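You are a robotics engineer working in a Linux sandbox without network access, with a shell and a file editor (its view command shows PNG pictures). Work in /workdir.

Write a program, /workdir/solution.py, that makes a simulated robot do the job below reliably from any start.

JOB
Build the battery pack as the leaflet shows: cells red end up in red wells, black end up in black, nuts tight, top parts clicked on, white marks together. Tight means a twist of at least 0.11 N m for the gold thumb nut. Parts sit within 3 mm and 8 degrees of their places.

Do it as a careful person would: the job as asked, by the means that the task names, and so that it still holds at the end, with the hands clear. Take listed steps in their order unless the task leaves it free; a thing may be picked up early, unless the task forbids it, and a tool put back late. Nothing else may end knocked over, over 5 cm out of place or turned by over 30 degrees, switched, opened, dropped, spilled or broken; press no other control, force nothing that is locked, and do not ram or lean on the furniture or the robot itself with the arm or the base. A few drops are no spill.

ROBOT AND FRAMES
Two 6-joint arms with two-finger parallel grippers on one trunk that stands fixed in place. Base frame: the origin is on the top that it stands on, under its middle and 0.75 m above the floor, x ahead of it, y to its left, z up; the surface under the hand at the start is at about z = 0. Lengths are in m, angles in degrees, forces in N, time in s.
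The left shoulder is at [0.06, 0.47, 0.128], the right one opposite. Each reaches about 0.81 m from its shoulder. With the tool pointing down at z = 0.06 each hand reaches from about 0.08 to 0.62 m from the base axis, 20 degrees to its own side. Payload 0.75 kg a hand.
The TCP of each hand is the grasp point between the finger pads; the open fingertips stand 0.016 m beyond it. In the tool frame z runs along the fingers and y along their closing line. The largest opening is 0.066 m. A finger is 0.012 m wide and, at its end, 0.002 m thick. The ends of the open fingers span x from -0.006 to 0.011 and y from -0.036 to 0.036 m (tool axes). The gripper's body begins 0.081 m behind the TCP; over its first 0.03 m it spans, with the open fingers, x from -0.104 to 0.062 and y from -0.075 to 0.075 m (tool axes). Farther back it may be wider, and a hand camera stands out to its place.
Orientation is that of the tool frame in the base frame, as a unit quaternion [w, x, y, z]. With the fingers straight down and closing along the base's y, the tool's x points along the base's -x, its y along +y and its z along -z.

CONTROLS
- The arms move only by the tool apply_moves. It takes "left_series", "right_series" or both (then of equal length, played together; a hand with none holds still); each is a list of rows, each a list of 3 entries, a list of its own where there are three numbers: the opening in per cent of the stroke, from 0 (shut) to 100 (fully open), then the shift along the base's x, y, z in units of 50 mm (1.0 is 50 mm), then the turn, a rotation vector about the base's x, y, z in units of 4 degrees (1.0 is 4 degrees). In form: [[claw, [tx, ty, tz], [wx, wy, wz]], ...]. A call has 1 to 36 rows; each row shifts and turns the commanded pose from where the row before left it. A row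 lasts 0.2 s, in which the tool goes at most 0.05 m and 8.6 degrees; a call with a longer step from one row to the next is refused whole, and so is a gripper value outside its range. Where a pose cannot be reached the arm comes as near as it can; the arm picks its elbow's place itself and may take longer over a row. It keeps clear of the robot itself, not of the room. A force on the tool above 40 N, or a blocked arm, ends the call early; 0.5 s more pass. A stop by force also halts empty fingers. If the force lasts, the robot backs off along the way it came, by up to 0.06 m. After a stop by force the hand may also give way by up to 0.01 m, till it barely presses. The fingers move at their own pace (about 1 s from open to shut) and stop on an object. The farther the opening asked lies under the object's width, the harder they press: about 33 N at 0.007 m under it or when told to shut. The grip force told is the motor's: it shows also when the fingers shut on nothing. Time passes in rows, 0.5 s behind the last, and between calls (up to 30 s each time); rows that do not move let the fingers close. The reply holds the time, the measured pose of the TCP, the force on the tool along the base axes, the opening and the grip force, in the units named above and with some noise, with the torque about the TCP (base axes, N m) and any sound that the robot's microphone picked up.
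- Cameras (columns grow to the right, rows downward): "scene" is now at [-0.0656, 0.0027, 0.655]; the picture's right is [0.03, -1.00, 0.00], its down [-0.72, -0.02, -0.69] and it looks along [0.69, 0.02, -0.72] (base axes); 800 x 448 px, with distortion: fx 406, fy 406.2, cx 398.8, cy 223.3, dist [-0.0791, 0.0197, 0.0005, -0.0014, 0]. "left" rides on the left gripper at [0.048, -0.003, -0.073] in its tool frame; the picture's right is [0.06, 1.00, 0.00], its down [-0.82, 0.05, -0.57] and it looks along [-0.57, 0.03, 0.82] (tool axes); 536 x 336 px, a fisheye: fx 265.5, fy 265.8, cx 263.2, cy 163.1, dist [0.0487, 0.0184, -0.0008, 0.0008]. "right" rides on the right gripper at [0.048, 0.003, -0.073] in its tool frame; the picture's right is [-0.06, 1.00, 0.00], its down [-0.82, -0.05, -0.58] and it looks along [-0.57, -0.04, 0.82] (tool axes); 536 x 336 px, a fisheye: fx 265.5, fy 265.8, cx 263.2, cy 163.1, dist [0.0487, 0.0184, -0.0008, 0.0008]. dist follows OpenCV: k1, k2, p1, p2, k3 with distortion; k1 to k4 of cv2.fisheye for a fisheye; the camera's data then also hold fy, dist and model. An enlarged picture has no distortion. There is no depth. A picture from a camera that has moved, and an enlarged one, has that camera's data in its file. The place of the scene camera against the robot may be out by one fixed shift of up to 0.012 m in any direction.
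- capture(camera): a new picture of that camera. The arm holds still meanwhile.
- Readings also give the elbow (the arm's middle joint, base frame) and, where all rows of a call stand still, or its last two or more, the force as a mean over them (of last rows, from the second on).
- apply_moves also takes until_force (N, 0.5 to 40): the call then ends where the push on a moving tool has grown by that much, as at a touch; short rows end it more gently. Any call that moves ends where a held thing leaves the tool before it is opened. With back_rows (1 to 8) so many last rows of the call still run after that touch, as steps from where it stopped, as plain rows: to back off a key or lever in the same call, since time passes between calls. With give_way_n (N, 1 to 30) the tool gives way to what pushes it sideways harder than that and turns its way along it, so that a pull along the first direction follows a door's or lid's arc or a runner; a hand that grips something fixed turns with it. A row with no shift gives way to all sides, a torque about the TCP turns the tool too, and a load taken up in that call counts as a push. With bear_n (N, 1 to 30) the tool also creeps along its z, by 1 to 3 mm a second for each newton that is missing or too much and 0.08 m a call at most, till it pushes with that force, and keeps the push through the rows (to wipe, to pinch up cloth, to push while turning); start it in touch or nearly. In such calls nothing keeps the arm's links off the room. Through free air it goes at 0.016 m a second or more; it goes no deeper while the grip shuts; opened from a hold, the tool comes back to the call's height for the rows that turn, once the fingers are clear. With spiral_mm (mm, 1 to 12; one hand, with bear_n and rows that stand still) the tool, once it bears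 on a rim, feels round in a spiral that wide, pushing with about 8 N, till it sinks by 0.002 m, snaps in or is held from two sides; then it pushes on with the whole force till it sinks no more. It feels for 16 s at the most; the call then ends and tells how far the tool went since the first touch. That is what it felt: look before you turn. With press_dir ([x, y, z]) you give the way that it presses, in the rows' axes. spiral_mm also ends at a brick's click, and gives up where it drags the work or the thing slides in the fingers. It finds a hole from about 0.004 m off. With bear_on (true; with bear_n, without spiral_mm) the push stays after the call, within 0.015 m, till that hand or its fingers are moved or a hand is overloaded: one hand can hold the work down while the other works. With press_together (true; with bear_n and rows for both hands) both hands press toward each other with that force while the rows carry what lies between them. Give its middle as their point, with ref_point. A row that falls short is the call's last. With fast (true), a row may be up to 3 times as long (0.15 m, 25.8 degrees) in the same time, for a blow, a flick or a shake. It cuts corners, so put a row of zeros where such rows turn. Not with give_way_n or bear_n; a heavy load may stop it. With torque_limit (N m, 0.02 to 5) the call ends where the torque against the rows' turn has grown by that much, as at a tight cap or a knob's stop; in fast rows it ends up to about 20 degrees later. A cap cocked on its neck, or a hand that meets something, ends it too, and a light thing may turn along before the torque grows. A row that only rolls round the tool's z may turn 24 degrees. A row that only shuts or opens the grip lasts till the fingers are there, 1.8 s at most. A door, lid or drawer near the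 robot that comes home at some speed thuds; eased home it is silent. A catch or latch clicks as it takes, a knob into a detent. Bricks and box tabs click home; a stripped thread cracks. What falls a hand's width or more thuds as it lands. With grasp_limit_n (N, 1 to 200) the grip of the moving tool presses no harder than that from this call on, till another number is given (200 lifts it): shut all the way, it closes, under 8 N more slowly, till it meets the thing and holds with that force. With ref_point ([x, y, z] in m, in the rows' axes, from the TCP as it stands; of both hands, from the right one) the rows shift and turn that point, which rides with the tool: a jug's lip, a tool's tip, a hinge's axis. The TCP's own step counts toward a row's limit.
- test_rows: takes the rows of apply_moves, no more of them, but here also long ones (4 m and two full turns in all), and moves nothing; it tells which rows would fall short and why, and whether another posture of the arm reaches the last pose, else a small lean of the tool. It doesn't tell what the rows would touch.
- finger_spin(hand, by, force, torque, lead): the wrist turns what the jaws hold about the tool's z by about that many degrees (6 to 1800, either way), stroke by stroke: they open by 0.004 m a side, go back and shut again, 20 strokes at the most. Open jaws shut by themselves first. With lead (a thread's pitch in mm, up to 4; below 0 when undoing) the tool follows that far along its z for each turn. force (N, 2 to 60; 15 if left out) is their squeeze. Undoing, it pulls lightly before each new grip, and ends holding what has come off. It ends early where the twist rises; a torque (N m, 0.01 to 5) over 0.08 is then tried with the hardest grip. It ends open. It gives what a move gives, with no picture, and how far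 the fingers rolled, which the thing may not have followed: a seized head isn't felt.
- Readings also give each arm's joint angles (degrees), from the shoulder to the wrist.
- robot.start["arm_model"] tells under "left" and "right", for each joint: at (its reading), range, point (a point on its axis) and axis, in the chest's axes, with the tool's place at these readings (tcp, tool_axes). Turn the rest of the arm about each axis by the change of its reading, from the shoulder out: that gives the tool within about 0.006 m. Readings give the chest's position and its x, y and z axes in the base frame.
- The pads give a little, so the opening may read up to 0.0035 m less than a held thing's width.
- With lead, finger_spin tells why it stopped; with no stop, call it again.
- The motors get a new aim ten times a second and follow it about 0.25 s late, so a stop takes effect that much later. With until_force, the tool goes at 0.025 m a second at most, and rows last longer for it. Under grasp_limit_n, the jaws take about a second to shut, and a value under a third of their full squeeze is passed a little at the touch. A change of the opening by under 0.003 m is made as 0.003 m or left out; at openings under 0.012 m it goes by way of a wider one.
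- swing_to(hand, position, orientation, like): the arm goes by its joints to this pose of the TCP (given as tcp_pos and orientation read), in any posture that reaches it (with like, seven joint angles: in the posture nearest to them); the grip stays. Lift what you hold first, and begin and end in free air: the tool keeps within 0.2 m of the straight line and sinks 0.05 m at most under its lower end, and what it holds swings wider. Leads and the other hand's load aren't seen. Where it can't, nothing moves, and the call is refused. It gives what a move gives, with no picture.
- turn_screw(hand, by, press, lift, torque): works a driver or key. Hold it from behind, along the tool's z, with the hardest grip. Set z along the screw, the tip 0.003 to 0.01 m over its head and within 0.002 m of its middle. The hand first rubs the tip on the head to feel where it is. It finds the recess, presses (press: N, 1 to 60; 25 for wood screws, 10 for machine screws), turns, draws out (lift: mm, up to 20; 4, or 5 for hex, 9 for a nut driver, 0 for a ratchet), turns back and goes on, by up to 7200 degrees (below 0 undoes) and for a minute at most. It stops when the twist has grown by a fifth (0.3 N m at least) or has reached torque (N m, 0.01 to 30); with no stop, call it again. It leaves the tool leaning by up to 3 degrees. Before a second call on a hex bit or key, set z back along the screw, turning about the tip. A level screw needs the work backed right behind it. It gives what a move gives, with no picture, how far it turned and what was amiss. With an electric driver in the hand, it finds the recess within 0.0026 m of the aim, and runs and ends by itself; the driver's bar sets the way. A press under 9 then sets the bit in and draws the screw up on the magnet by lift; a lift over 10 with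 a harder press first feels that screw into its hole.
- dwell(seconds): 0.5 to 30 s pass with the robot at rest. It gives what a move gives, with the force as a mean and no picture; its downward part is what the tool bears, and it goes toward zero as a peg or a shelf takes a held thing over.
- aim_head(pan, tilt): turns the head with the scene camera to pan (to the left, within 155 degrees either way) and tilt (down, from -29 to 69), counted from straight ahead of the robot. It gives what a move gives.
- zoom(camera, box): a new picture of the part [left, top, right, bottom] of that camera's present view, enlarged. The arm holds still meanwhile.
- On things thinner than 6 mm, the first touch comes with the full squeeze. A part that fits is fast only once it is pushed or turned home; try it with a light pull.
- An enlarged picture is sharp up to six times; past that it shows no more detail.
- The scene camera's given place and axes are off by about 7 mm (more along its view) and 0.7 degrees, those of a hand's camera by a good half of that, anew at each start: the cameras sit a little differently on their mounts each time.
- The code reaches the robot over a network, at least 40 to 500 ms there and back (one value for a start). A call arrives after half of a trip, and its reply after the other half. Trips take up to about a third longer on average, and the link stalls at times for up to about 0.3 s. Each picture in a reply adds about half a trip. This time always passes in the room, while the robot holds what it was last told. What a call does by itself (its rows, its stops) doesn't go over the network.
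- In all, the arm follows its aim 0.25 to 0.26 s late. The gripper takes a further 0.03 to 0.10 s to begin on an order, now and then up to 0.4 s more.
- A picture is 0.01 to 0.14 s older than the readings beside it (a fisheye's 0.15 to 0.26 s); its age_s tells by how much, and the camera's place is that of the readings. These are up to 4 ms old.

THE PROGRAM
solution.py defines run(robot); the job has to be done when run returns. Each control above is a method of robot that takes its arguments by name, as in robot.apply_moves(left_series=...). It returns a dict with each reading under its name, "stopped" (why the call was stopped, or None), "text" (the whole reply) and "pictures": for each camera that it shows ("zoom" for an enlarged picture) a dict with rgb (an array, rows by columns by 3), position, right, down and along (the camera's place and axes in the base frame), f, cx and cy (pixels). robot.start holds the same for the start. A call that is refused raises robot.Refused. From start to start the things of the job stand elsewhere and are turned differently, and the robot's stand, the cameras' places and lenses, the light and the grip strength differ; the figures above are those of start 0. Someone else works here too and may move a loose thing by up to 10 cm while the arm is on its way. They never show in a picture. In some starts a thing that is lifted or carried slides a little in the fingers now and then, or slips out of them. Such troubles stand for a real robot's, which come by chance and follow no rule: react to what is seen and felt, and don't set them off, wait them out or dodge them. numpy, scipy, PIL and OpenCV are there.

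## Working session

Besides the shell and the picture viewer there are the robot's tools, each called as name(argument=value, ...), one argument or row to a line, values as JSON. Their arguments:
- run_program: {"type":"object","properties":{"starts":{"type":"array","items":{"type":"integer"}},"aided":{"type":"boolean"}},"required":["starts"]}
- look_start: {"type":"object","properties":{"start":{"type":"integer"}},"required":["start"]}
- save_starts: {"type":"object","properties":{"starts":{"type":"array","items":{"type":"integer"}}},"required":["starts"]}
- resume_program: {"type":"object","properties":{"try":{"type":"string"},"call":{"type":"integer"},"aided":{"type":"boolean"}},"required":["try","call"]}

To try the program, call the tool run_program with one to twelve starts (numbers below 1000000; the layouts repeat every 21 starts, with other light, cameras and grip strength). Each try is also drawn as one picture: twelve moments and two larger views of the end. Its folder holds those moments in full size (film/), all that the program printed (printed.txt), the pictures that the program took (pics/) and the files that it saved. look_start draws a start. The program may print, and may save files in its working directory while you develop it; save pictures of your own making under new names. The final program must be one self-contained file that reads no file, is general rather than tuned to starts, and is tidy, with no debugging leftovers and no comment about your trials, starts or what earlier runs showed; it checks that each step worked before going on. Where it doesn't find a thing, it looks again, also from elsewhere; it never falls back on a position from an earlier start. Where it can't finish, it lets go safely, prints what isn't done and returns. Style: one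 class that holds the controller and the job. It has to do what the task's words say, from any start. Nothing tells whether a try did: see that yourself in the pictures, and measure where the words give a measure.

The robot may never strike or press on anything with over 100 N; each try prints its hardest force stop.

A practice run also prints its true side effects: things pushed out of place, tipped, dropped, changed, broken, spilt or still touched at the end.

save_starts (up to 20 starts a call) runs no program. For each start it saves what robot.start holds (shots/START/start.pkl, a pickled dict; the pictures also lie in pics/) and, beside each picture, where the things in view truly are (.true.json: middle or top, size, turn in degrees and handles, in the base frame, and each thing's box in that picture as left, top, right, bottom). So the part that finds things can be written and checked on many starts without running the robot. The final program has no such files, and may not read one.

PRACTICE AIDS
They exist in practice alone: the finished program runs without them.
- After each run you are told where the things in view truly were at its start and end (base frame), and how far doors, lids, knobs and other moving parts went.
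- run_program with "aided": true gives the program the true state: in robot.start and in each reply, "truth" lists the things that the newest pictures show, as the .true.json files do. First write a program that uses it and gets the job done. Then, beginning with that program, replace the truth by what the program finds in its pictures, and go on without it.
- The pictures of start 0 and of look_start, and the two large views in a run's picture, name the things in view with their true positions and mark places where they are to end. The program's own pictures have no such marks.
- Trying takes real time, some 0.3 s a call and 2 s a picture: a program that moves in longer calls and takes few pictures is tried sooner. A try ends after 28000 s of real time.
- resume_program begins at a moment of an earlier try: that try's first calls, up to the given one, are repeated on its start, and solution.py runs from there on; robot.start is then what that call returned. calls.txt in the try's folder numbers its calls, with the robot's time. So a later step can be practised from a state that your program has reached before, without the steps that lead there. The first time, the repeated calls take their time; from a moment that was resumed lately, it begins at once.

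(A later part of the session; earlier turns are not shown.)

```bash
cd /workdir && cat src/30_vision.py
```

```text
# ---------------------------------------------------------------- vision

SWELL = 0.4


def camera_pose(picture):
    u, _, vt = np.linalg.svd(np.column_stack([picture['right'], picture['down'], picture['along']]))
    return pose(1000 * np.array(picture['position']), u @ vt)


def zoom_box(picture, points):
    """The part of a camera's distorted picture that holds these points of its frame."""
    k, size = picture['dist'], np.array(picture['rgb'].shape[1::-1])
    out, ahead = norm(points[:, :2], axis=1, keepdims=True) + 1e-9, points[:, 2:]
    r = np.minimum(np.arctan2(out, ahead), 1) if len(k) == 4 else np.minimum(out / np.maximum(ahead, 1), 1.5)
    pixels = [picture['cx'], picture['cy']] + picture['f'] * r * (1 + k[0] * r ** 2 + k[1] * r ** 4) * points[:, :2] / out
    low, high = np.clip([pixels.min(0), pixels.max(0)], 0, size)
    half = np.maximum((high - low) / 2, 40)
    centre = np.clip((low + high) / 2, half, size - half)
    return [int(edge) for edge in np.r_[centre - half, centre + half]]


def make_view(picture, T, scene):
    """A pinhole picture of a scene from camera pose T, balanced so that the tray comes out mid grey."""
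    rgb = picture['rgb'].astype(np.float32)
    view = Record(T=T, scene=scene, f=picture['f'], centre=np.array([picture['cx'], picture['cy']]),
                  size=np.array(rgb.shape[1::-1]), shares={})
    few = rgb[::4, ::4].reshape(-1, 3)
    value = few.max(1)
    grey = few[(value - few.min(1) < 0.17 * value) & (value > 62) & (value < 215)]
    if len(grey) > 0.03 * len(few):
        rgb *= 128 / np.median(grey, axis=0)
    view.rgb = cv2.GaussianBlur(rgb, (0, 0), 0.7)
    return view


def project(view, points):
    p = place(inverse(view.T), points)
    return view.centre + view.f * p[..., :2] / np.maximum(p[..., 2:], 1)


def sight(view, pixels):
    """The unit rays through pixels."""
    p = (np.asarray(pixels, float) - view.centre) / view.f
    return unit(np.concatenate([p, np.ones_like(p[..., :1])], -1)) @ view.T[:3, :3].T


def at_height(view, pixels, z):
    rays = sight(view, pixels)
    return view.T[:3, 3] + rays * (z - view.T[2, 3]) / np.minimum(rays[..., 2:], -1e-3)


def in_frame(view, pixels, margin=3):
    return ((pixels > margin) & (pixels < view.size - 1 - margin)).all(-1)


def pixels_per_mm(view, point):
    return view.f / max((point - view.T[:3, 3]) @ view.T[:3, 2], 20)


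def among(thing, things):
    return any(thing is other for other in things)


def colour_shares(rgb):
    """How well each pixel of a float image fits each colour class, from 0 to 1, along a new last axis."""
    hue, saturation, value = cv2.split(cv2.cvtColor(rgb, cv2.COLOR_RGB2HSV))
    lit = ramp(saturation * value, 8, 22)

    def vivid(centre, width, least):
        return ramp(np.abs(wrap(hue - centre)), width + 7, width) * ramp(saturation, least - 0.12, least + 0.05) * lit

    plain = 1 - ramp(saturation, 0.2, 0.38) * lit
    green = np.maximum(vivid(130, 14, 0.52), vivid(133, 10, 0.3) * ramp(saturation * value, 36, 50))
    shares = [vivid(357, 11, 0.33), vivid(24, 8, 0.38), vivid(54, 17, 0.36), vivid(49, 9, 0.42), green,
              vivid(187, 12, 0.45), vivid(226, 14, 0.35), plain * ramp(value, 85, 165), plain * ramp(value, 115, 70),
              plain * ramp(value, 20, 45) * ramp(value, 225, 180), plain,
              vivid(150, 18, 0.18), np.ones_like(hue)]
    return np.stack(shares, -1)


def coarse_shares(view, cell):
    """The colour shares of the view in square cells of so many pixels, with a stricter white."""
    if cell not in view.shares:
        width, height = view.size // cell
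        small = cv2.resize(view.rgb[:height * cell, :width * cell], (width, height), interpolation=cv2.INTER_AREA)
        shares = colour_shares(small).astype(np.float32)
        shares[..., WHITE] *= ramp(small.max(2), 145, 180)
        view.shares[cell] = shares
    return view.shares[cell]


def visible_edges(view, thing):
    """The body's edge points that the view should show, with what it should show to either side of them."""
    eye = view.T[:3, 3]
    local, tangents = outline(thing.shape, place(inverse(thing.T), eye))
    points = place(thing.T, local)
    pixels = project(view, points)
    index = np.flatnonzero(in_frame(view, pixels, 6) & ((points - eye) @ view.T[:3, 2] > 25))
    distance = norm(points[index] - eye, axis=1)
    index = index[cast(view.scene, eye, unit(points[index] - eye))[0] > distance - 0.5]
    along = unit(project(view, points[index] + 0.1 * tangents[index] @ thing.T[:3, :3].T) - pixels[index])
    across = along[:, ::-1] * [1, -1]
    slot = np.c_[pixels[index] // 5, np.abs(along[:, 0]) > 0.7]
    single = np.unique(slot, axis=0, return_index=True)[1]
    index, across = index[single], across[single]
    _, colours, normals, _ = cast(view.scene, eye, sight(view, np.vstack([pixels[index] + s * across for s in (-2, 2)])))
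    colours, normals = colours.reshape(2, -1), normals.reshape(2, -1, 3)
    shade = BRIGHTNESS[colours] * (0.5 + 0.5 * np.maximum(normals[..., 2], 0))
    alike = (normals[0] * normals[1]).sum(1) > 0.7
    creased = ~alike & (np.abs(shade[0] - shade[1]) > 0.15 * shade.max(0)) & ~np.isin(colours[0], (BLACK, GOLD))
    keep = (colours[0] != colours[1]) | creased
    plain = np.isin(colours, (BLACK, GREY, WHITE)).all(0) | (colours[0] == colours[1])
    contrast = np.log(shade[1] / shade[0])
    rise = np.where(plain & (np.abs(contrast) > 0.3), np.sign(contrast), 0)
    return Record(local=local[index[keep]], across=across[keep], colours=colours[:, keep], rise=rise[keep])


def edge_scores(view, pixels, edges, reach):
    """How much the picture looks like each expected edge, at each whole step across it within reach."""
    steps = np.arange(-reach - 4, reach + 5)
    along = edges.across[:, ::-1] * [1, -1]
    grid = pixels[:, None] + steps[:, None] * edges.across[:, None]
    profile = sum(cv2.remap(view.rgb, (grid + s * along[:, None]).astype(np.float32), None, cv2.INTER_LINEAR,
                            borderMode=cv2.BORDER_REPLICATE) for s in (-1.3, 0, 1.3)) / 3
    change = (profile[:, 2:] - profile[:, :-2]) / 2
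    slope = norm(change, axis=2)
    shares = colour_shares(profile)
    shares[..., [GOLD, MAT]] = np.maximum(shares[..., [GOLD, MAT]], 0.6)  # gold mirrors, and cameras bleach the mat
    rows = np.arange(len(pixels))
    before, after = shares[rows, 1:-7, edges.colours[0]], shares[rows, 7:-1, edges.colours[1]]
    swapped = shares[rows, 1:-7, edges.colours[1]] * shares[rows, 7:-1, edges.colours[0]]
    differ = ((edges.colours[0] != edges.colours[1]) & (edges.rise == 0))[:, None]
    inner = slope[:, 3:-3]
    score = inner / (inner + 6) * ramp(inner, 1.2, 2.5) * (0.12 + 0.88 * before) * (0.12 + 0.88 * after)
    score *= np.where(differ, 1 - 0.7 * swapped, 1) * (change[:, 3:-3].sum(2) * edges.rise[:, None] >= 0)
    return score, slope[:, 2:-2]


def find_edges(view, thing, reach):
    """The body's visible edge points, with where the picture shows each of them and how surely."""
    edges = visible_edges(view, thing)
    edges.pixels, edges.sure, edges.reach = project(view, place(thing.T, edges.local)), np.zeros(0), reach
    if len(edges.local):
        score, slope = edge_scores(view, edges.pixels, edges, reach)
        steps = np.arange(-reach, reach + 1)
        score = score * (slope[:, 1:-1] >= np.maximum(slope[:, :-2], slope[:, 2:]))
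        best = (score * np.exp(-0.4 * (steps / reach) ** 2)).argmax(1)
        rows = np.arange(len(best))
        a, b, c = (slope[rows, best + k] for k in range(3))
        offset = steps[best] + np.clip(0.5 * (a - c) / np.minimum(a - 2 * b + c, -1e-6), -0.5, 0.5)
        edges.pixels += offset[:, None] * edges.across
        edges.sure = np.where(score[rows, best] > 0.06, score[rows, best], 0)
    return edges


def edge_errors(view, thing, edges):
    return ((edges.pixels - project(view, place(thing.T, edges.local))) * edges.across).sum(1)


def agreement(views, thing):
    """The share of the body's expected edges that the views show, and the number of those expected."""
    hits = []
    for view in views:
        edges = find_edges(view, thing, 3)
        slack = np.clip(0.45 * pixels_per_mm(view, middle(thing)), 1.4, 2.5)
        hits += list((edges.sure > 0.12) & (np.abs(edge_errors(view, thing, edges)) < slack))
    return sum(hits) / (len(hits) + 2), len(hits)


def darkness(view, thing, shifts):
    """How much darker the picture is just inside a black body's outline than outside, for each shift of the view."""
    edges = visible_edges(view, thing)
    outward = np.where(edges.colours[0] == BLACK, 4, -4)[:, None] * edges.across
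    pixels = project(view, place(thing.T, edges.local) - shifts[:, None])
    shade = np.log(cv2.GaussianBlur(view.rgb.max(2), (0, 0), 1.5) + 8)
    inside, outside = (cv2.remap(shade, (pixels + side * outward).astype(np.float32), None, cv2.INTER_LINEAR,
                                 borderMode=cv2.BORDER_REPLICATE) for side in (-1, 1))
    return np.clip(outside - inside, -0.3, 1).sum(1)


def freedom(members, pivot, shift, twist):
    """One unknown motion of bodies or views, with its expected shift and twist about a pivot."""
    spread = np.r_[np.ones(3) * shift, np.ones(3) * twist]
    return Record(members=members, pivot=np.array(pivot, float), step=np.zeros(6), prior=np.diag(spread ** 2))


def adjust(matches, freedoms, strictness):
    """One robust least-squares step of the freedoms toward matched edge points."""
    H = block_diag(*[inverse(f.prior) for f in freedoms])
    g = -H @ np.concatenate([f.step for f in freedoms])
    for view, thing, edges in matches:
        points, error = place(thing.T, edges.local), edge_errors(view, thing, edges)
        seen = place(inverse(view.T), points)
        pull = np.c_[edges.across, -(edges.across * seen[:, :2]).sum(1) / seen[:, 2]]
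        pull = (pull * view.f / seen[:, 2:]) @ view.T[:3, :3].T
        J = np.zeros((len(points), len(g)))
        for k, f in enumerate(freedoms):
            sign = among(thing, f.members) - among(view, f.members)
            if sign:
                J[:, 6 * k:6 * k + 6] = sign * np.c_[pull, np.radians(np.cross(points - f.pivot, pull))]
        tolerance = edges.reach / strictness
        weight = edges.sure / (1 + (error / tolerance) ** 2) ** 2
        weight *= 60 / (60 + weight.sum()) * 3 / max(tolerance, 1) ** 2
        # Rounded and mirroring edges make a body seem a little too large or too small, which must not pass for range.
        swell = ((edges.pixels - project(view, middle(thing))) * edges.across).sum(1) * SWELL / thing.shape.radius
        weighted = J.T * weight - np.outer(J.T @ (weight * swell), weight * swell) / (1 + weight @ swell ** 2)
        H += weighted @ J
        g += weighted @ error
    covariance = inverse(H)
    for k, (f, step) in enumerate(zip(freedoms, (covariance @ g).reshape(-1, 6))):
        motion = shifted(about(f.pivot, step[3:]), step[:3])
        for member in f.members:
            member.T = motion @ member.T
        f.step, f.pivot = f.step + step, f.pivot + step[:3]
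        f.doubt = covariance[6 * k:6 * k + 6, 6 * k:6 * k + 6]


def fit(pairs, freedoms, reach):
    """Moves the freedoms till the edges of each (view, body) pair lie on those of the picture, within reach."""
    for share in (1, 0.7, 0.4, 0.2, 0):
        matches = [(view, thing, find_edges(view, thing, int(np.clip(
            share * reach * pixels_per_mm(view, middle(thing)), 3, 24)))) for view, thing in pairs]
        for strictness in (1.7, 2.5, 3.3):
            adjust(matches, freedoms, strictness)


def best_shift(view, bodies, reach):
    """The shift in pixels, within reach, that lays the bodies' colours best over the picture, and how well."""
    pixels = project(view, np.vstack([place(b.T, b.shape.points) for b in bodies]))
    low, high = np.maximum(pixels.min(0) - 12, 0), np.minimum(pixels.max(0) + 12, view.size - 1)
    if (high - low < 12).any():
        return np.zeros(2), 0.0
    cell = int(np.clip(np.sqrt(np.prod(high - low)) / 45, 2, 6))
    shares = coarse_shares(view, cell)
    low, high = (low // cell).astype(int), np.minimum(high // cell, np.array(shares.shape[1::-1]) - 1).astype(int)
    grid = np.stack(np.meshgrid(*map(np.arange, low, high + 1)), -1)
    _, colour, _, which = cast(view.scene, view.T[:3, 3], sight(view, (grid.reshape(-1, 2) + 0.5) * cell - 0.5))
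    colour, which = colour.reshape(grid.shape[:2]), which.reshape(grid.shape[:2])
    own = np.isin(which, [i for i, b in enumerate(view.scene) if among(b, bodies)])
    span = int(reach // cell) + 1
    total, area = np.zeros((2 * span + 1,) * 2, np.float32), 0
    for paint in range(GREY):
        mask = (own & (colour == paint)).astype(np.float32)
        if mask.sum() > 3:
            rim = cv2.dilate(mask, np.ones((7, 7))) * (colour != paint) * (own | (colour != BLACK))
            worth = (0.4 if paint in (BLACK, WHITE) else 1) / np.sqrt(mask.sum())
            window = np.pad(shares[..., paint], span)[low[1]:high[1] + 2 * span + 1, low[0]:high[0] + 2 * span + 1]
            kernel = mask - rim * min(1, 0.8 * mask.sum() / (rim.sum() + 1))
            total += worth * cv2.matchTemplate(window, kernel.astype(np.float32), cv2.TM_CCORR)
            area += worth * mask.sum()
    if not area:
        return np.zeros(2), 0.0
    offsets = np.stack(np.meshgrid(*[np.arange(-span, span + 1)] * 2), -1) * cell
    total = total / area * (1 - 0.1 * (offsets ** 2).sum(-1) / reach ** 2)
    best = np.unravel_index(total.argmax(), total.shape)
    return offsets[best].astype(float), float(total[best])


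def rough_fit(groups, freedoms, reach):
    """Moves the freedoms till the colours of each (view, bodies) group lie over those of the picture."""
    matches = []
    for view, bodies in groups:
        edges = visible_edges(view, bodies[0])
        if len(edges.local) > 10:
            point = edges.local.mean(0)
            shift, score = best_shift(view, bodies, reach * pixels_per_mm(view, place(bodies[0].T, point)))
            if score > 0.25:
                pixel = project(view, place(bodies[0].T, point)) + shift
                matches.append((view, bodies[0], Record(local=np.array([point, point]), across=np.eye(2), reach=30,
                                                        pixels=np.array([pixel, pixel]), sure=np.full(2, 600.0))))
    for _ in range(2):
        adjust(matches, freedoms, 1)


def refit(views, part):
    """Tries whether a part that fits badly fits better some way off."""
    T, free = part.T, freedom([part], middle(part), 15, 8)
    rough_fit([(view, [part]) for view in views], [free], 20)
    fit([(view, part) for view in views], [free], 6)
    score = agreement(views, part)[0]
    part.T, part.score = (part.T, score) if score > part.score + 0.1 else (T, part.score)
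```

```bash
cd /workdir && cat src/40_class.py
```

```text
# ---------------------------------------------------------------- the controller and the job

class PackBuilder:
    """Drives the arms and cameras, keeps a model of the bench, and builds the pack.

    A step that does not work out raises RuntimeError; the job then looks at the bench anew and tries again.
    """

    def __init__(self, robot):
        self.robot = robot
        self.lenses = dict(robot.start['pictures'])
        self.fixtures, self.parts = [], []
        self.eye = self.holder = self.tray = self.plate = None
        self.clicks = 0
        self.arms = [self.new_arm('left', 1), self.new_arm('right', -1)]

    # ------------------------------------------------------------ readings

    def new_arm(self, name, side):
        arm = Record(name=name, side=side, shoulder=np.array([60, 470 * side, 128]), T=None, way=np.zeros(6),
                     rest=pose([330, 620 * side, 260], tool(30 * side, 0)), claw=100, held=None, width=0,
                     errors=0 * ERROR_SPREAD, doubt=np.diag(ERROR_SPREAD ** 2), calibrated=False)
        self.read_arm(arm, self.robot.start)
        arm.given_mount = arm.mount = inverse(tool_pose(arm.shoulder, arm.read)) @ camera_pose(self.lenses[name])
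        self.trust(arm)
        return arm

    def call(self, control, **arguments):
        reply = getattr(self.robot, control)(**arguments)
        self.clicks += any(sound in reply['text'] for sound in ('click', 'snap'))
        for arm in self.arms:
            if arm.name + '_tcp_pos' in reply:
                self.read_arm(arm, reply)
        return reply

    def read_arm(self, arm, reply):
        arm.opening, arm.moment = 1000 * reply[arm.name + '_opening'], np.array(reply[arm.name + '_moment'])
        R = Rotation.from_quat(np.roll(reply[arm.name + '_orientation'], -1)).as_matrix()
        self.follow(arm, pose(1000 * np.array(reply[arm.name + '_tcp_pos']), R))

    def follow(self, arm, reading):
        """Takes in a reading of the hand's pose; what was known to hold only near the last one fades."""
        arm.read = joint_angles(arm.shoulder, reading)
        if arm.T is not None:
            fade = np.ones(len(arm.errors))
            fade[-6:] = np.exp(-apart(arm.T, true_pose(arm, arm.read)) @ [1, 3] / 200)
            arm.errors, arm.doubt = fade * arm.errors, np.outer(fade, fade) * arm.doubt
            arm.doubt += np.diag((1 - fade ** 2) * ERROR_SPREAD ** 2)
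        self.picture_arm(arm)

    def picture_arm(self, arm):
        arm.base, arm.T = arm.shoulder + arm.errors[6:9], true_pose(arm, arm.read)
        arm.bodies = arm_bodies(arm.base, arm.T, arm.opening)
        if arm.held:
            arm.held.T = arm.T @ arm.grip

    def other(self, arm):
        return self.arms[arm is self.arms[0]]

    # ------------------------------------------------------------ moving

    def trust(self, arm):
        """Takes a free arm to be at rest where its command, its sag and its friction put it."""
        arm.aim = arm.read
        arm.command = tool_pose(arm.shoulder, arm.read + sag(arm.read) + FRICTION * arm.way)

    def play(self, arm, path, rest=1, push=None, **limits):
        """Plays a path of joint readings and returns why it was cut short, if it was.

        Each joint is led by its sag and its friction, and by what it takes to bear down with the forces of a push.
        """
        rows = []
        for k, read in enumerate(path):
            arm.way = np.where(np.abs(read - arm.aim) > 0.003, np.sign(read - arm.aim), arm.way)
            lead = sag(read) + FRICTION * arm.way
            if push:
                lever = np.degrees(jacobian(arm.base, read + arm.errors[:6], push.point)[2])
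                lead = lead - push.forces[k] * lever / STIFFNESS
            target = tool_pose(arm.shoulder, read + lead)
            twist = twist_between(arm.command, target)
            count = int(max(norm(twist[:3]) / 48, norm(twist[3:]) / 8.3)) + 1
            rows += [[arm.claw, list(twist[:3] / count / 50), list(twist[3:] / count / 4)]] * count
            arm.aim, arm.command = read, target
        rows += [[arm.claw, [0, 0, 0], [0, 0, 0]]] * rest
        for first in range(0, len(rows), 36):
            reply = self.call('apply_moves', **{arm.name + '_series': rows[first:first + 36]}, **limits)
            if reply['stopped']:
                arm.aim, arm.command = arm.read, tool_pose(arm.shoulder, arm.read)
                return reply['stopped']
            if 'out of reach' in reply['text']:
                self.trust(arm)
                return 'a pose was out of reach'
        return None

    def drive(self, arm, path, rest=1, push=None):
        """Plays a path that has to run to its end."""
        if stopped := self.play(arm, path, rest, push):
            self.play(arm, [arm.aim], 2)
            self.trust(arm)
            raise RuntimeError(f'the {arm.name} arm was stopped ({stopped})')

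    def set_jaws(self, arm, opening):
        arm.claw = float(np.clip(100 * opening / FULL_OPENING, 0, 100))
        self.drive(arm, [], rest=3)

    def glide(self, arm, T, pace=10):
        """Moves the hand on a straight line."""
        start = true_pose(arm, arm.aim)
        count = int(apart(start, T) @ [1, 3] / pace) + 1
        self.drive(arm, [reading_for(arm, between(start, T, (k + 1) / count)) for k in range(count)])

    def nudge(self, arm, T, point, slack, pace=6):
        """Moves the hand a short way, sparing joints that would have to turn back against their friction.

        slack tells how much a miss of the point and of the hand's turn matters along each axis.
        """
        wanted = wrap(reading_for(arm, T) - arm.aim)
        J = jacobian(arm.base, arm.aim + arm.errors[:6], point) / np.array(slack)[:, None]
        choices = []
        for used in itertools.product((0, 1), repeat=6):
            A = J * used
            step = np.linalg.solve(A.T @ A + 1e-3 * np.eye(6), A.T @ J @ wanted)
            unsure = (step * arm.way < 0) * 0.7 * FRICTION + 0.03 * np.abs(step) + 0.01 * np.array(used)
            choices.append((norm(J @ (step - wanted)) ** 2 + norm(J * unsure) ** 2, step))
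        step = min(choices, key=lambda choice: choice[0])[1]
        count = int(norm(jacobian(arm.base, arm.aim)[:3] @ step) / pace) + 1
        self.drive(arm, [arm.aim + step * (k + 1) / count for k in range(count)])

    def settle(self, arm, T, point, slack, tries=6):
        """Nudges a free hand till it is at a pose, within the slack."""
        local = place(inverse(T), point)
        for _ in range(tries):
            self.trust(arm)
            miss = np.r_[place(arm.T, local) - point, twist_between(T, arm.T)[3:]]
            if norm(miss / slack) < 1.2:
                break
            self.nudge(arm, T, point, slack)
        self.trust(arm)

    def obstacles(self, arm=None, without=None):
        """All that an arm must not run into."""
        held = [one.held for one in self.arms] + [without]
        bodies = self.fixtures + [part for part in self.parts if not among(part, held)]
        return obstacle_set(bodies + (self.other(arm).bodies if arm else []))

    def travel(self, arm, T, opening=None):
        """Swings the arm by its joints to a pose, raised at the shoulder as far as the things on the way ask."""
        if opening is not None:
            arm.claw = float(np.clip(100 * opening / FULL_OPENING, 0, 100))
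        start, goal, obstacles = arm.read, reading_for(arm, T), self.obstacles(arm)

        def rows_for(a, b):
            return max(np.abs(b - a).max() / 6, apart(true_pose(arm, a), true_pose(arm, b))[0] / 35) + 1e-3

        def cost_of(a, b, limit):
            cost = 0
            for share in np.linspace(1, 0, int(1.5 * rows_for(a, b)) + 1, endpoint=False):
                hand = true_pose(arm, a + share * (b - a))
                movers = arm_bodies(arm.base, hand, arm.opening) + ([body(arm.held.shape, hand @ arm.grip)] if arm.held else [])
                gone, left = apart(hand, arm.T)[0], apart(hand, T)[0]
                cost += min(crowding(movers, obstacles, min(25, 0.4 * gone, 0.4 * left)), 100 if gone < 30 else BLOCKED)
                if cost > limit:
                    break
            return cost

        best, corners = BLOCKED, None
        for lifts in sorted(itertools.product((0, 4, 9, 16, 26, 40), repeat=2), key=sum):
            way = [start, start - lifts[0] * np.eye(6)[1], goal - lifts[1] * np.eye(6)[1], goal]
            cost = 0.15 * sum(map(rows_for, way, way[1:]))
            for a, b in ((way[1], way[2]), (way[0], way[1]), (way[2], way[3])):
                if cost < best and norm(b - a) > 0:
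                    cost += cost_of(a, b, best - cost)
            if cost < best:
                best, corners = cost, way
        if corners is None:
            raise RuntimeError(f'no clear way for the {arm.name} arm')
        marks = np.cumsum([0] + list(map(rows_for, corners, corners[1:])))
        count = int(marks[-1]) + 4
        speeds = np.minimum(np.minimum(np.arange(1, count + 1) / 2, np.arange(count, 0, -1) / 4), 1)
        along = np.cumsum(speeds) / speeds.sum() * marks[-1]
        self.trust(arm)
        self.drive(arm, np.array([np.interp(along, marks, joint) for joint in np.transpose(corners)]).T)
        self.trust(arm)

    def park(self, arm):
        if apart(arm.T, arm.rest)[0] > 60:
            self.travel(arm, arm.rest)

    # ------------------------------------------------------------ looking

    def scene(self):
        return self.fixtures + self.parts + self.arms[0].bodies + self.arms[1].bodies

    def head_view(self, points):
        picture = self.call('zoom', camera='scene', box=zoom_box(self.lenses['scene'], place(inverse(self.eye), points)))
        return make_view(picture['pictures']['zoom'], self.eye, self.scene())

    def hand_view(self, arm, points):
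        box = zoom_box(self.lenses[arm.name], place(inverse(arm.T @ arm.mount), points))
        picture = self.call('zoom', camera=arm.name, box=box)['pictures']['zoom']
        self.follow(arm, camera_pose(picture) @ inverse(arm.given_mount))
        return make_view(picture, arm.T @ arm.mount, [thing for thing in self.scene() if not among(thing, arm.bodies[4:])])

    def both_views(self, arm, points):
        head, hand = self.head_view(points), self.hand_view(arm, points)
        head.scene = self.scene()
        return head, hand

    def hand_freedom(self, arm, view):
        """The unknown motion of a hand with all that rides on it, as far as the arm's errors leave it open."""
        free = freedom([view] + arm.bodies + ([arm.held] if arm.held else []), arm.T[:3, 3], 1, 1)
        free.map = error_map(arm, arm.read)
        free.prior = free.map @ arm.doubt @ free.map.T + np.diag(np.repeat([0.15, 0.04], 3) ** 2)
        return free

    def pack(self):
        return [self.holder, self.plate] + [part for part in self.parts if part.place]

    def pack_freedom(self, shift):
        """The unknown slide of the holder on the tray, with all that is seated on it."""
        return freedom(self.pack(), self.holder.T[:3, 3], [shift, shift, 0.001], [0.001, 0.001, shift / 2])

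    def learn(self, arm, free, view):
        """Updates the arm's errors from where its hand was seen; a great surprise shakes what was learnt before."""
        if free.step @ inverse(free.prior) @ free.step > 40:
            more = np.diag(ERROR_SPREAD ** 2) / 4
            arm.doubt, free.prior = arm.doubt + more, free.prior + free.map @ more @ free.map.T
        gain = arm.doubt @ free.map.T @ inverse(free.prior)
        seen = arm.bodies[4].T
        arm.errors = arm.errors + gain @ free.step
        arm.doubt = arm.doubt - gain @ (free.prior - free.doubt) @ gain.T
        arm.errors[-6:] += twist_between(true_pose(arm, arm.read), seen)
        arm.mount = inverse(seen) @ view.T
        if arm.held:
            arm.grip = inverse(seen) @ arm.held.T
        self.picture_arm(arm)

    def look(self, arm, points, subjects, reach=3):
        """Measures a hand and some parts from both sides. Subjects pairs each part with its doubt in mm and degrees."""
        head, hand = views = self.both_views(arm, points)
        free = self.hand_freedom(arm, hand)
        parts = [part for part, _, _ in subjects]
        pairs = list(itertools.product(views, parts + arm.bodies[:2] + [self.holder])) + [(hand, self.tray)]
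        fit(pairs, [free, freedom([hand], hand.T[:3, 3], 0.15, 0.05), self.pack_freedom(0.7)]
            + [freedom([part], middle(part), shift, twist) for part, shift, twist in subjects], reach)
        for part in parts:
            part.score = agreement(views, part)[0]
            if part.score < 0.5:
                refit(views, part)
        share, count = agreement(views, self.holder)
        if count > 120 and share < 0.25:
            raise RuntimeError('the holder has moved')
        self.learn(arm, free, hand)
        return views

    def floor(self, point):
        return TRAY_FLOOR * (np.abs(place(inverse(self.tray.T), point)[:2]) < TRAY.high[:2]).all()

    def find_fixtures(self, pan, tilt):
        """Finds the holder on its tray, which also tells how the head camera truly sits, and the leaflet."""
        self.call('aim_head', pan=pan, tilt=tilt)
        self.fixtures = []
        self.lenses['scene'] = self.call('capture', camera='scene')['pictures']['scene']
        self.eye = camera_pose(self.lenses['scene'])
        for y in (0, 200, -200):
            view = self.head_view(around([490, y, 20], [170, 250, 20]))
            found = [recognise(view, blob, [BASE], lambda _: TRAY_FLOOR + WELL_FLOOR)
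                     for blob in blobs(view, RED) if 300 < blob.point[0] < 700 and blob.area > 500]
            if any(holder.score > 0.5 for holder in found):
                break
        else:
            raise RuntimeError('the holder was not found')
        seen = max(found, key=lambda holder: holder.score).T
        T = pose([*seen[:2, 3], TRAY_FLOOR], turn(heading(seen[:, 0]) * Z))
        self.eye = shifted(self.eye, T[:3, 3] - seen[:3, 3])
        self.fixtures = [body(shape, T) for shape in (HOLDER, TRAY, HOLDER_PLATE, BENCH)]
        self.holder, self.tray, self.plate = self.fixtures[:3]
        close = self.head_view(place(T, around([0, 0, 50], [60, 110, 60])))
        views = self.tiles() + [close]
        frees = [freedom(views, self.eye[:3, 3], 7, 0.7), freedom(self.fixtures, T[:3, 3], [30, 30, 0.01], [0.001, 0.001, 3])]
        fit([(close, self.holder)], frees, 5)
        fit([(close, self.holder)] + [(view, self.tray) for view in views[:-1]], frees, 8)
        self.eye = close.T
        view = self.head_view(around([200, 0, 0], [170, 480, 0]))
        leaflet = [body(shape, leaflet_pose(view).T) for shape in (LEAFLET_FOOT, LEAFLET_SHEET, LEAFLET_RIBS)]
        view.scene += leaflet
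        fit([(view, thing) for thing in leaflet[:2]], [freedom(leaflet, middle(leaflet[0]), [10, 10, 0.01], [0.01, 0.01, 3])], 8)
        if agreement([view], leaflet[0])[0] < 0.4:
            raise RuntimeError('the leaflet was not found')
        self.fixtures += leaflet

    def tiles(self):
        return [self.head_view(place(self.tray.T, around([-10, y, 20], [190, 230, 20]))) for y in (0, -360, 360)]

    def missing(self):
        return [kind for kind, count in KIT if sum(part.kind is kind for part in self.parts) < count]

    def search(self, view, close_up):
        """Adds the missing parts that a view shows; close_up takes a view of some points by the same camera."""
        for colour in (BLUE, TEAL, WHITE, ORANGE, GREEN, RED, GOLD):
            tried = []
            while kinds := [kind for kind in self.missing() if colour in kind.colours]:
                rest = unexplained(view)
                fresh = [blob for blob in blobs(rest, colour) if blob.area > 120 and in_frame(view, blob.pixel, 40)
                         and self.on_bench(blob.point) and all(norm(blob.pixel - pixel) > 5 for pixel in tried)]
                if not fresh:
                    break
                tried.append(fresh[0].pixel)
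                size = max(kind.shape.radius for kind in kinds)
                close = unexplained(close_up(around(fresh[0].point, [1.2 * size, 1.2 * size, 20])))
                part = recognise(close, Record(point=fresh[0].point, pixel=project(close, fresh[0].point)), kinds, self.floor)
                if part.score > 0.36:
                    part.place, part.fast = None, False
                    self.parts.append(part)
                    view.scene = view.scene + [part]

    def on_bench(self, point):
        x, y, _ = place(inverse(self.tray.T), point)
        return -260 < x < 200 and abs(y) < 620

    def loose(self, kind=None):
        return [part for part in self.parts if not part.place and among(kind, (None, part.kind))
                and not among(part, [arm.held for arm in self.arms])]

    def find_pack(self, view):
        """Follows the holder, which lies loose on the tray, and looks for it farther off if it was moved."""
        pack, marks = self.pack(), [self.holder] + [part for part in self.pack()[2:] if part.kind is COVER]
        before, found = [thing.T for thing in pack], []
        for yaw in (None, 0, 15, -15, 30, -30, 50, -50, 70, -70, 90, -90):
            for thing, T in zip(pack, before):
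                thing.T = about(before[0][:3, 3], (yaw or 0) * Z) @ T
            if yaw is not None:
                rough_fit([(view, pack)], [freedom(pack, self.holder.T[:3, 3], [100, 100, 0.001], 0.001)], 120)
                fit([(view, mark) for mark in marks], [self.pack_freedom(10)], 10)
            fit([(view, mark) for mark in marks], [self.pack_freedom(2)], 4)
            share, count = agreement([view], self.holder)
            found.append((share + 0.15 * (yaw is None), [thing.T for thing in pack]))
            if share > 0.5 or (yaw is None and count < 60):
                break
        for thing, T in zip(pack, max(found, key=lambda one: one[0])[1]):
            thing.T = T

    def survey(self):
        """Forgets the loose parts that are no longer where they were, and looks for those that are missing."""
        views = self.tiles()
        self.find_pack(views[0])
        for part in self.loose():
            share, count = agreement(views, part)
            if count > 15 and share < 0.3:
                self.forget(part)
        for view in views:
            view.scene = self.scene()
            self.search(view, self.head_view)

    def hunt(self, kind):
        """Looks for a part with the arms out of the way, and then from above with the cameras of the hands."""
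        for arm in self.arms:
            self.park(arm)
        self.survey()
        for x, y in itertools.product((90, -110), (110, -110, 330, -330)):
            if self.loose(kind):
                break
            spot, arm = place(self.tray.T, [x, y, 0]), self.arms[y < 0]
            self.park(self.other(arm))
            self.go_to_best(arm, [pose(spot, tool(azimuth, lean)) @ pose(-290 * arm.mount[:3, 2] - arm.mount[:3, 3])
                                  for azimuth in range(0, 360, 30) for lean in (-35, -25, -15)], FULL_OPENING)
            self.search(self.hand_view(arm, around(spot, [130, 140, 0])), lambda points: self.hand_view(arm, points))

    def best_pose(self, arms, poses, opening, without=None):
        """The arm and the one of these hand poses that suit each other best."""
        choices = []
        for arm in arms:
            obstacles, costs = self.obstacles(without=without), posture_cost(arm, np.array(poses))
            choices += [(costs[k] + crowding(arm_bodies(arm.base, poses[k], opening), obstacles), arm, poses[k])
                        for k in costs.argsort()[:40]]
        cost, arm, T = min(choices, key=lambda choice: choice[0])
        if cost >= BLOCKED:
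            raise RuntimeError('no hand can get there')
        return arm, T

    def go_to_best(self, arm, poses, opening):
        self.travel(*self.best_pose([arm], poses, 90), opening)

    def find_mount(self, arm):
        """Finds how a hand's camera truly sits, from the outlines of the fingers at two openings against the tray."""
        spots = [place(self.holder.T, [x, arm.side * y, z]) for x in (-90, -50) for y in (230, 300) for z in (125, 150)]
        self.go_to_best(arm, [pose(spot, tool(0, 0)) for spot in spots], 50)
        pairs = []
        for opening in (50, 16):
            self.set_jaws(arm, opening)
            view = self.hand_view(arm, place(arm.T, around(TIP - 15 * Z, [20, 45, 25])))
            pairs += [(view, tip) for tip in arm.bodies[:2]]
        views = [view for view, _ in pairs[::2]]
        shifts = np.array(list(itertools.product(range(-11, 12), range(-11, 12), range(-17, 18)))) @ view.T[:3, :3].T
        best = shifts[sum(darkness(view, tip, shifts) for view, tip in pairs).argmax()]
        for view in views:
            view.T = shifted(view.T, best)
        fit(pairs, [freedom(views, view.T[:3, 3], 1.5, 0.4)], 1.5)
        arm.mount = inverse(arm.T) @ view.T
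        self.note('mount', arm, pairs)

    def calibrate(self, arm):
        """Learns an arm's errors from views of the holder in several postures, in which the holder has to stay put."""
        arm.errors, arm.doubt, arm.mount = 0 * ERROR_SPREAD, np.diag(ERROR_SPREAD ** 2), arm.given_mount
        self.picture_arm(arm)
        self.find_mount(arm)
        stood, centre, sightings = self.holder.T, place(self.holder.T, [0, 0, 30]), 0
        azimuth = heading(centre - arm.base)
        for turned, lean, rolled, reach in ((0, 20, 0, 45), (25, 35, 35, 25), (-25, 25, -35, 15)):
            self.go_to_best(arm, [pose(centre + lift * Z, tool(azimuth + turned, lean + more) @ turn(rolled * Z))
                                  @ pose([-40, 0, -140]) for more in (0, 10, 20) for lift in (0, 30, 60, 90)], 30)
            head, hand = self.both_views(arm, np.vstack([place(arm.T, around(TIP - 15 * Z, [20, 35, 25])),
                                                         place(self.holder.T, around([0, 0, 50], [45, 95, 55]))]))
            free = self.hand_freedom(arm, hand)
            rough_fit([(hand, [self.holder]), (head, arm.bodies[:5])], [free], reach)
            marks = [(hand, self.holder), (hand, self.tray)]
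            fit(marks + [(hand, part) for part in self.parts], [free], 10)
            fit(marks, [free], 8)
            fit(marks + list(itertools.product((head, hand), arm.bodies[:2])), [free, freedom([hand], hand.T[:3, 3], 1, 0.2)], 3)
            if agreement([hand], self.holder)[0] > 0.4:
                self.learn(arm, free, hand)
                sightings += 1
            self.picture_arm(arm)
        self.park(arm)
        self.find_pack(self.head_view(place(stood, around([0, 0, 50], [150, 200, 50]))))
        arm.calibrated = sightings > 1 and apart(stood, self.holder.T)[0] < 4
```

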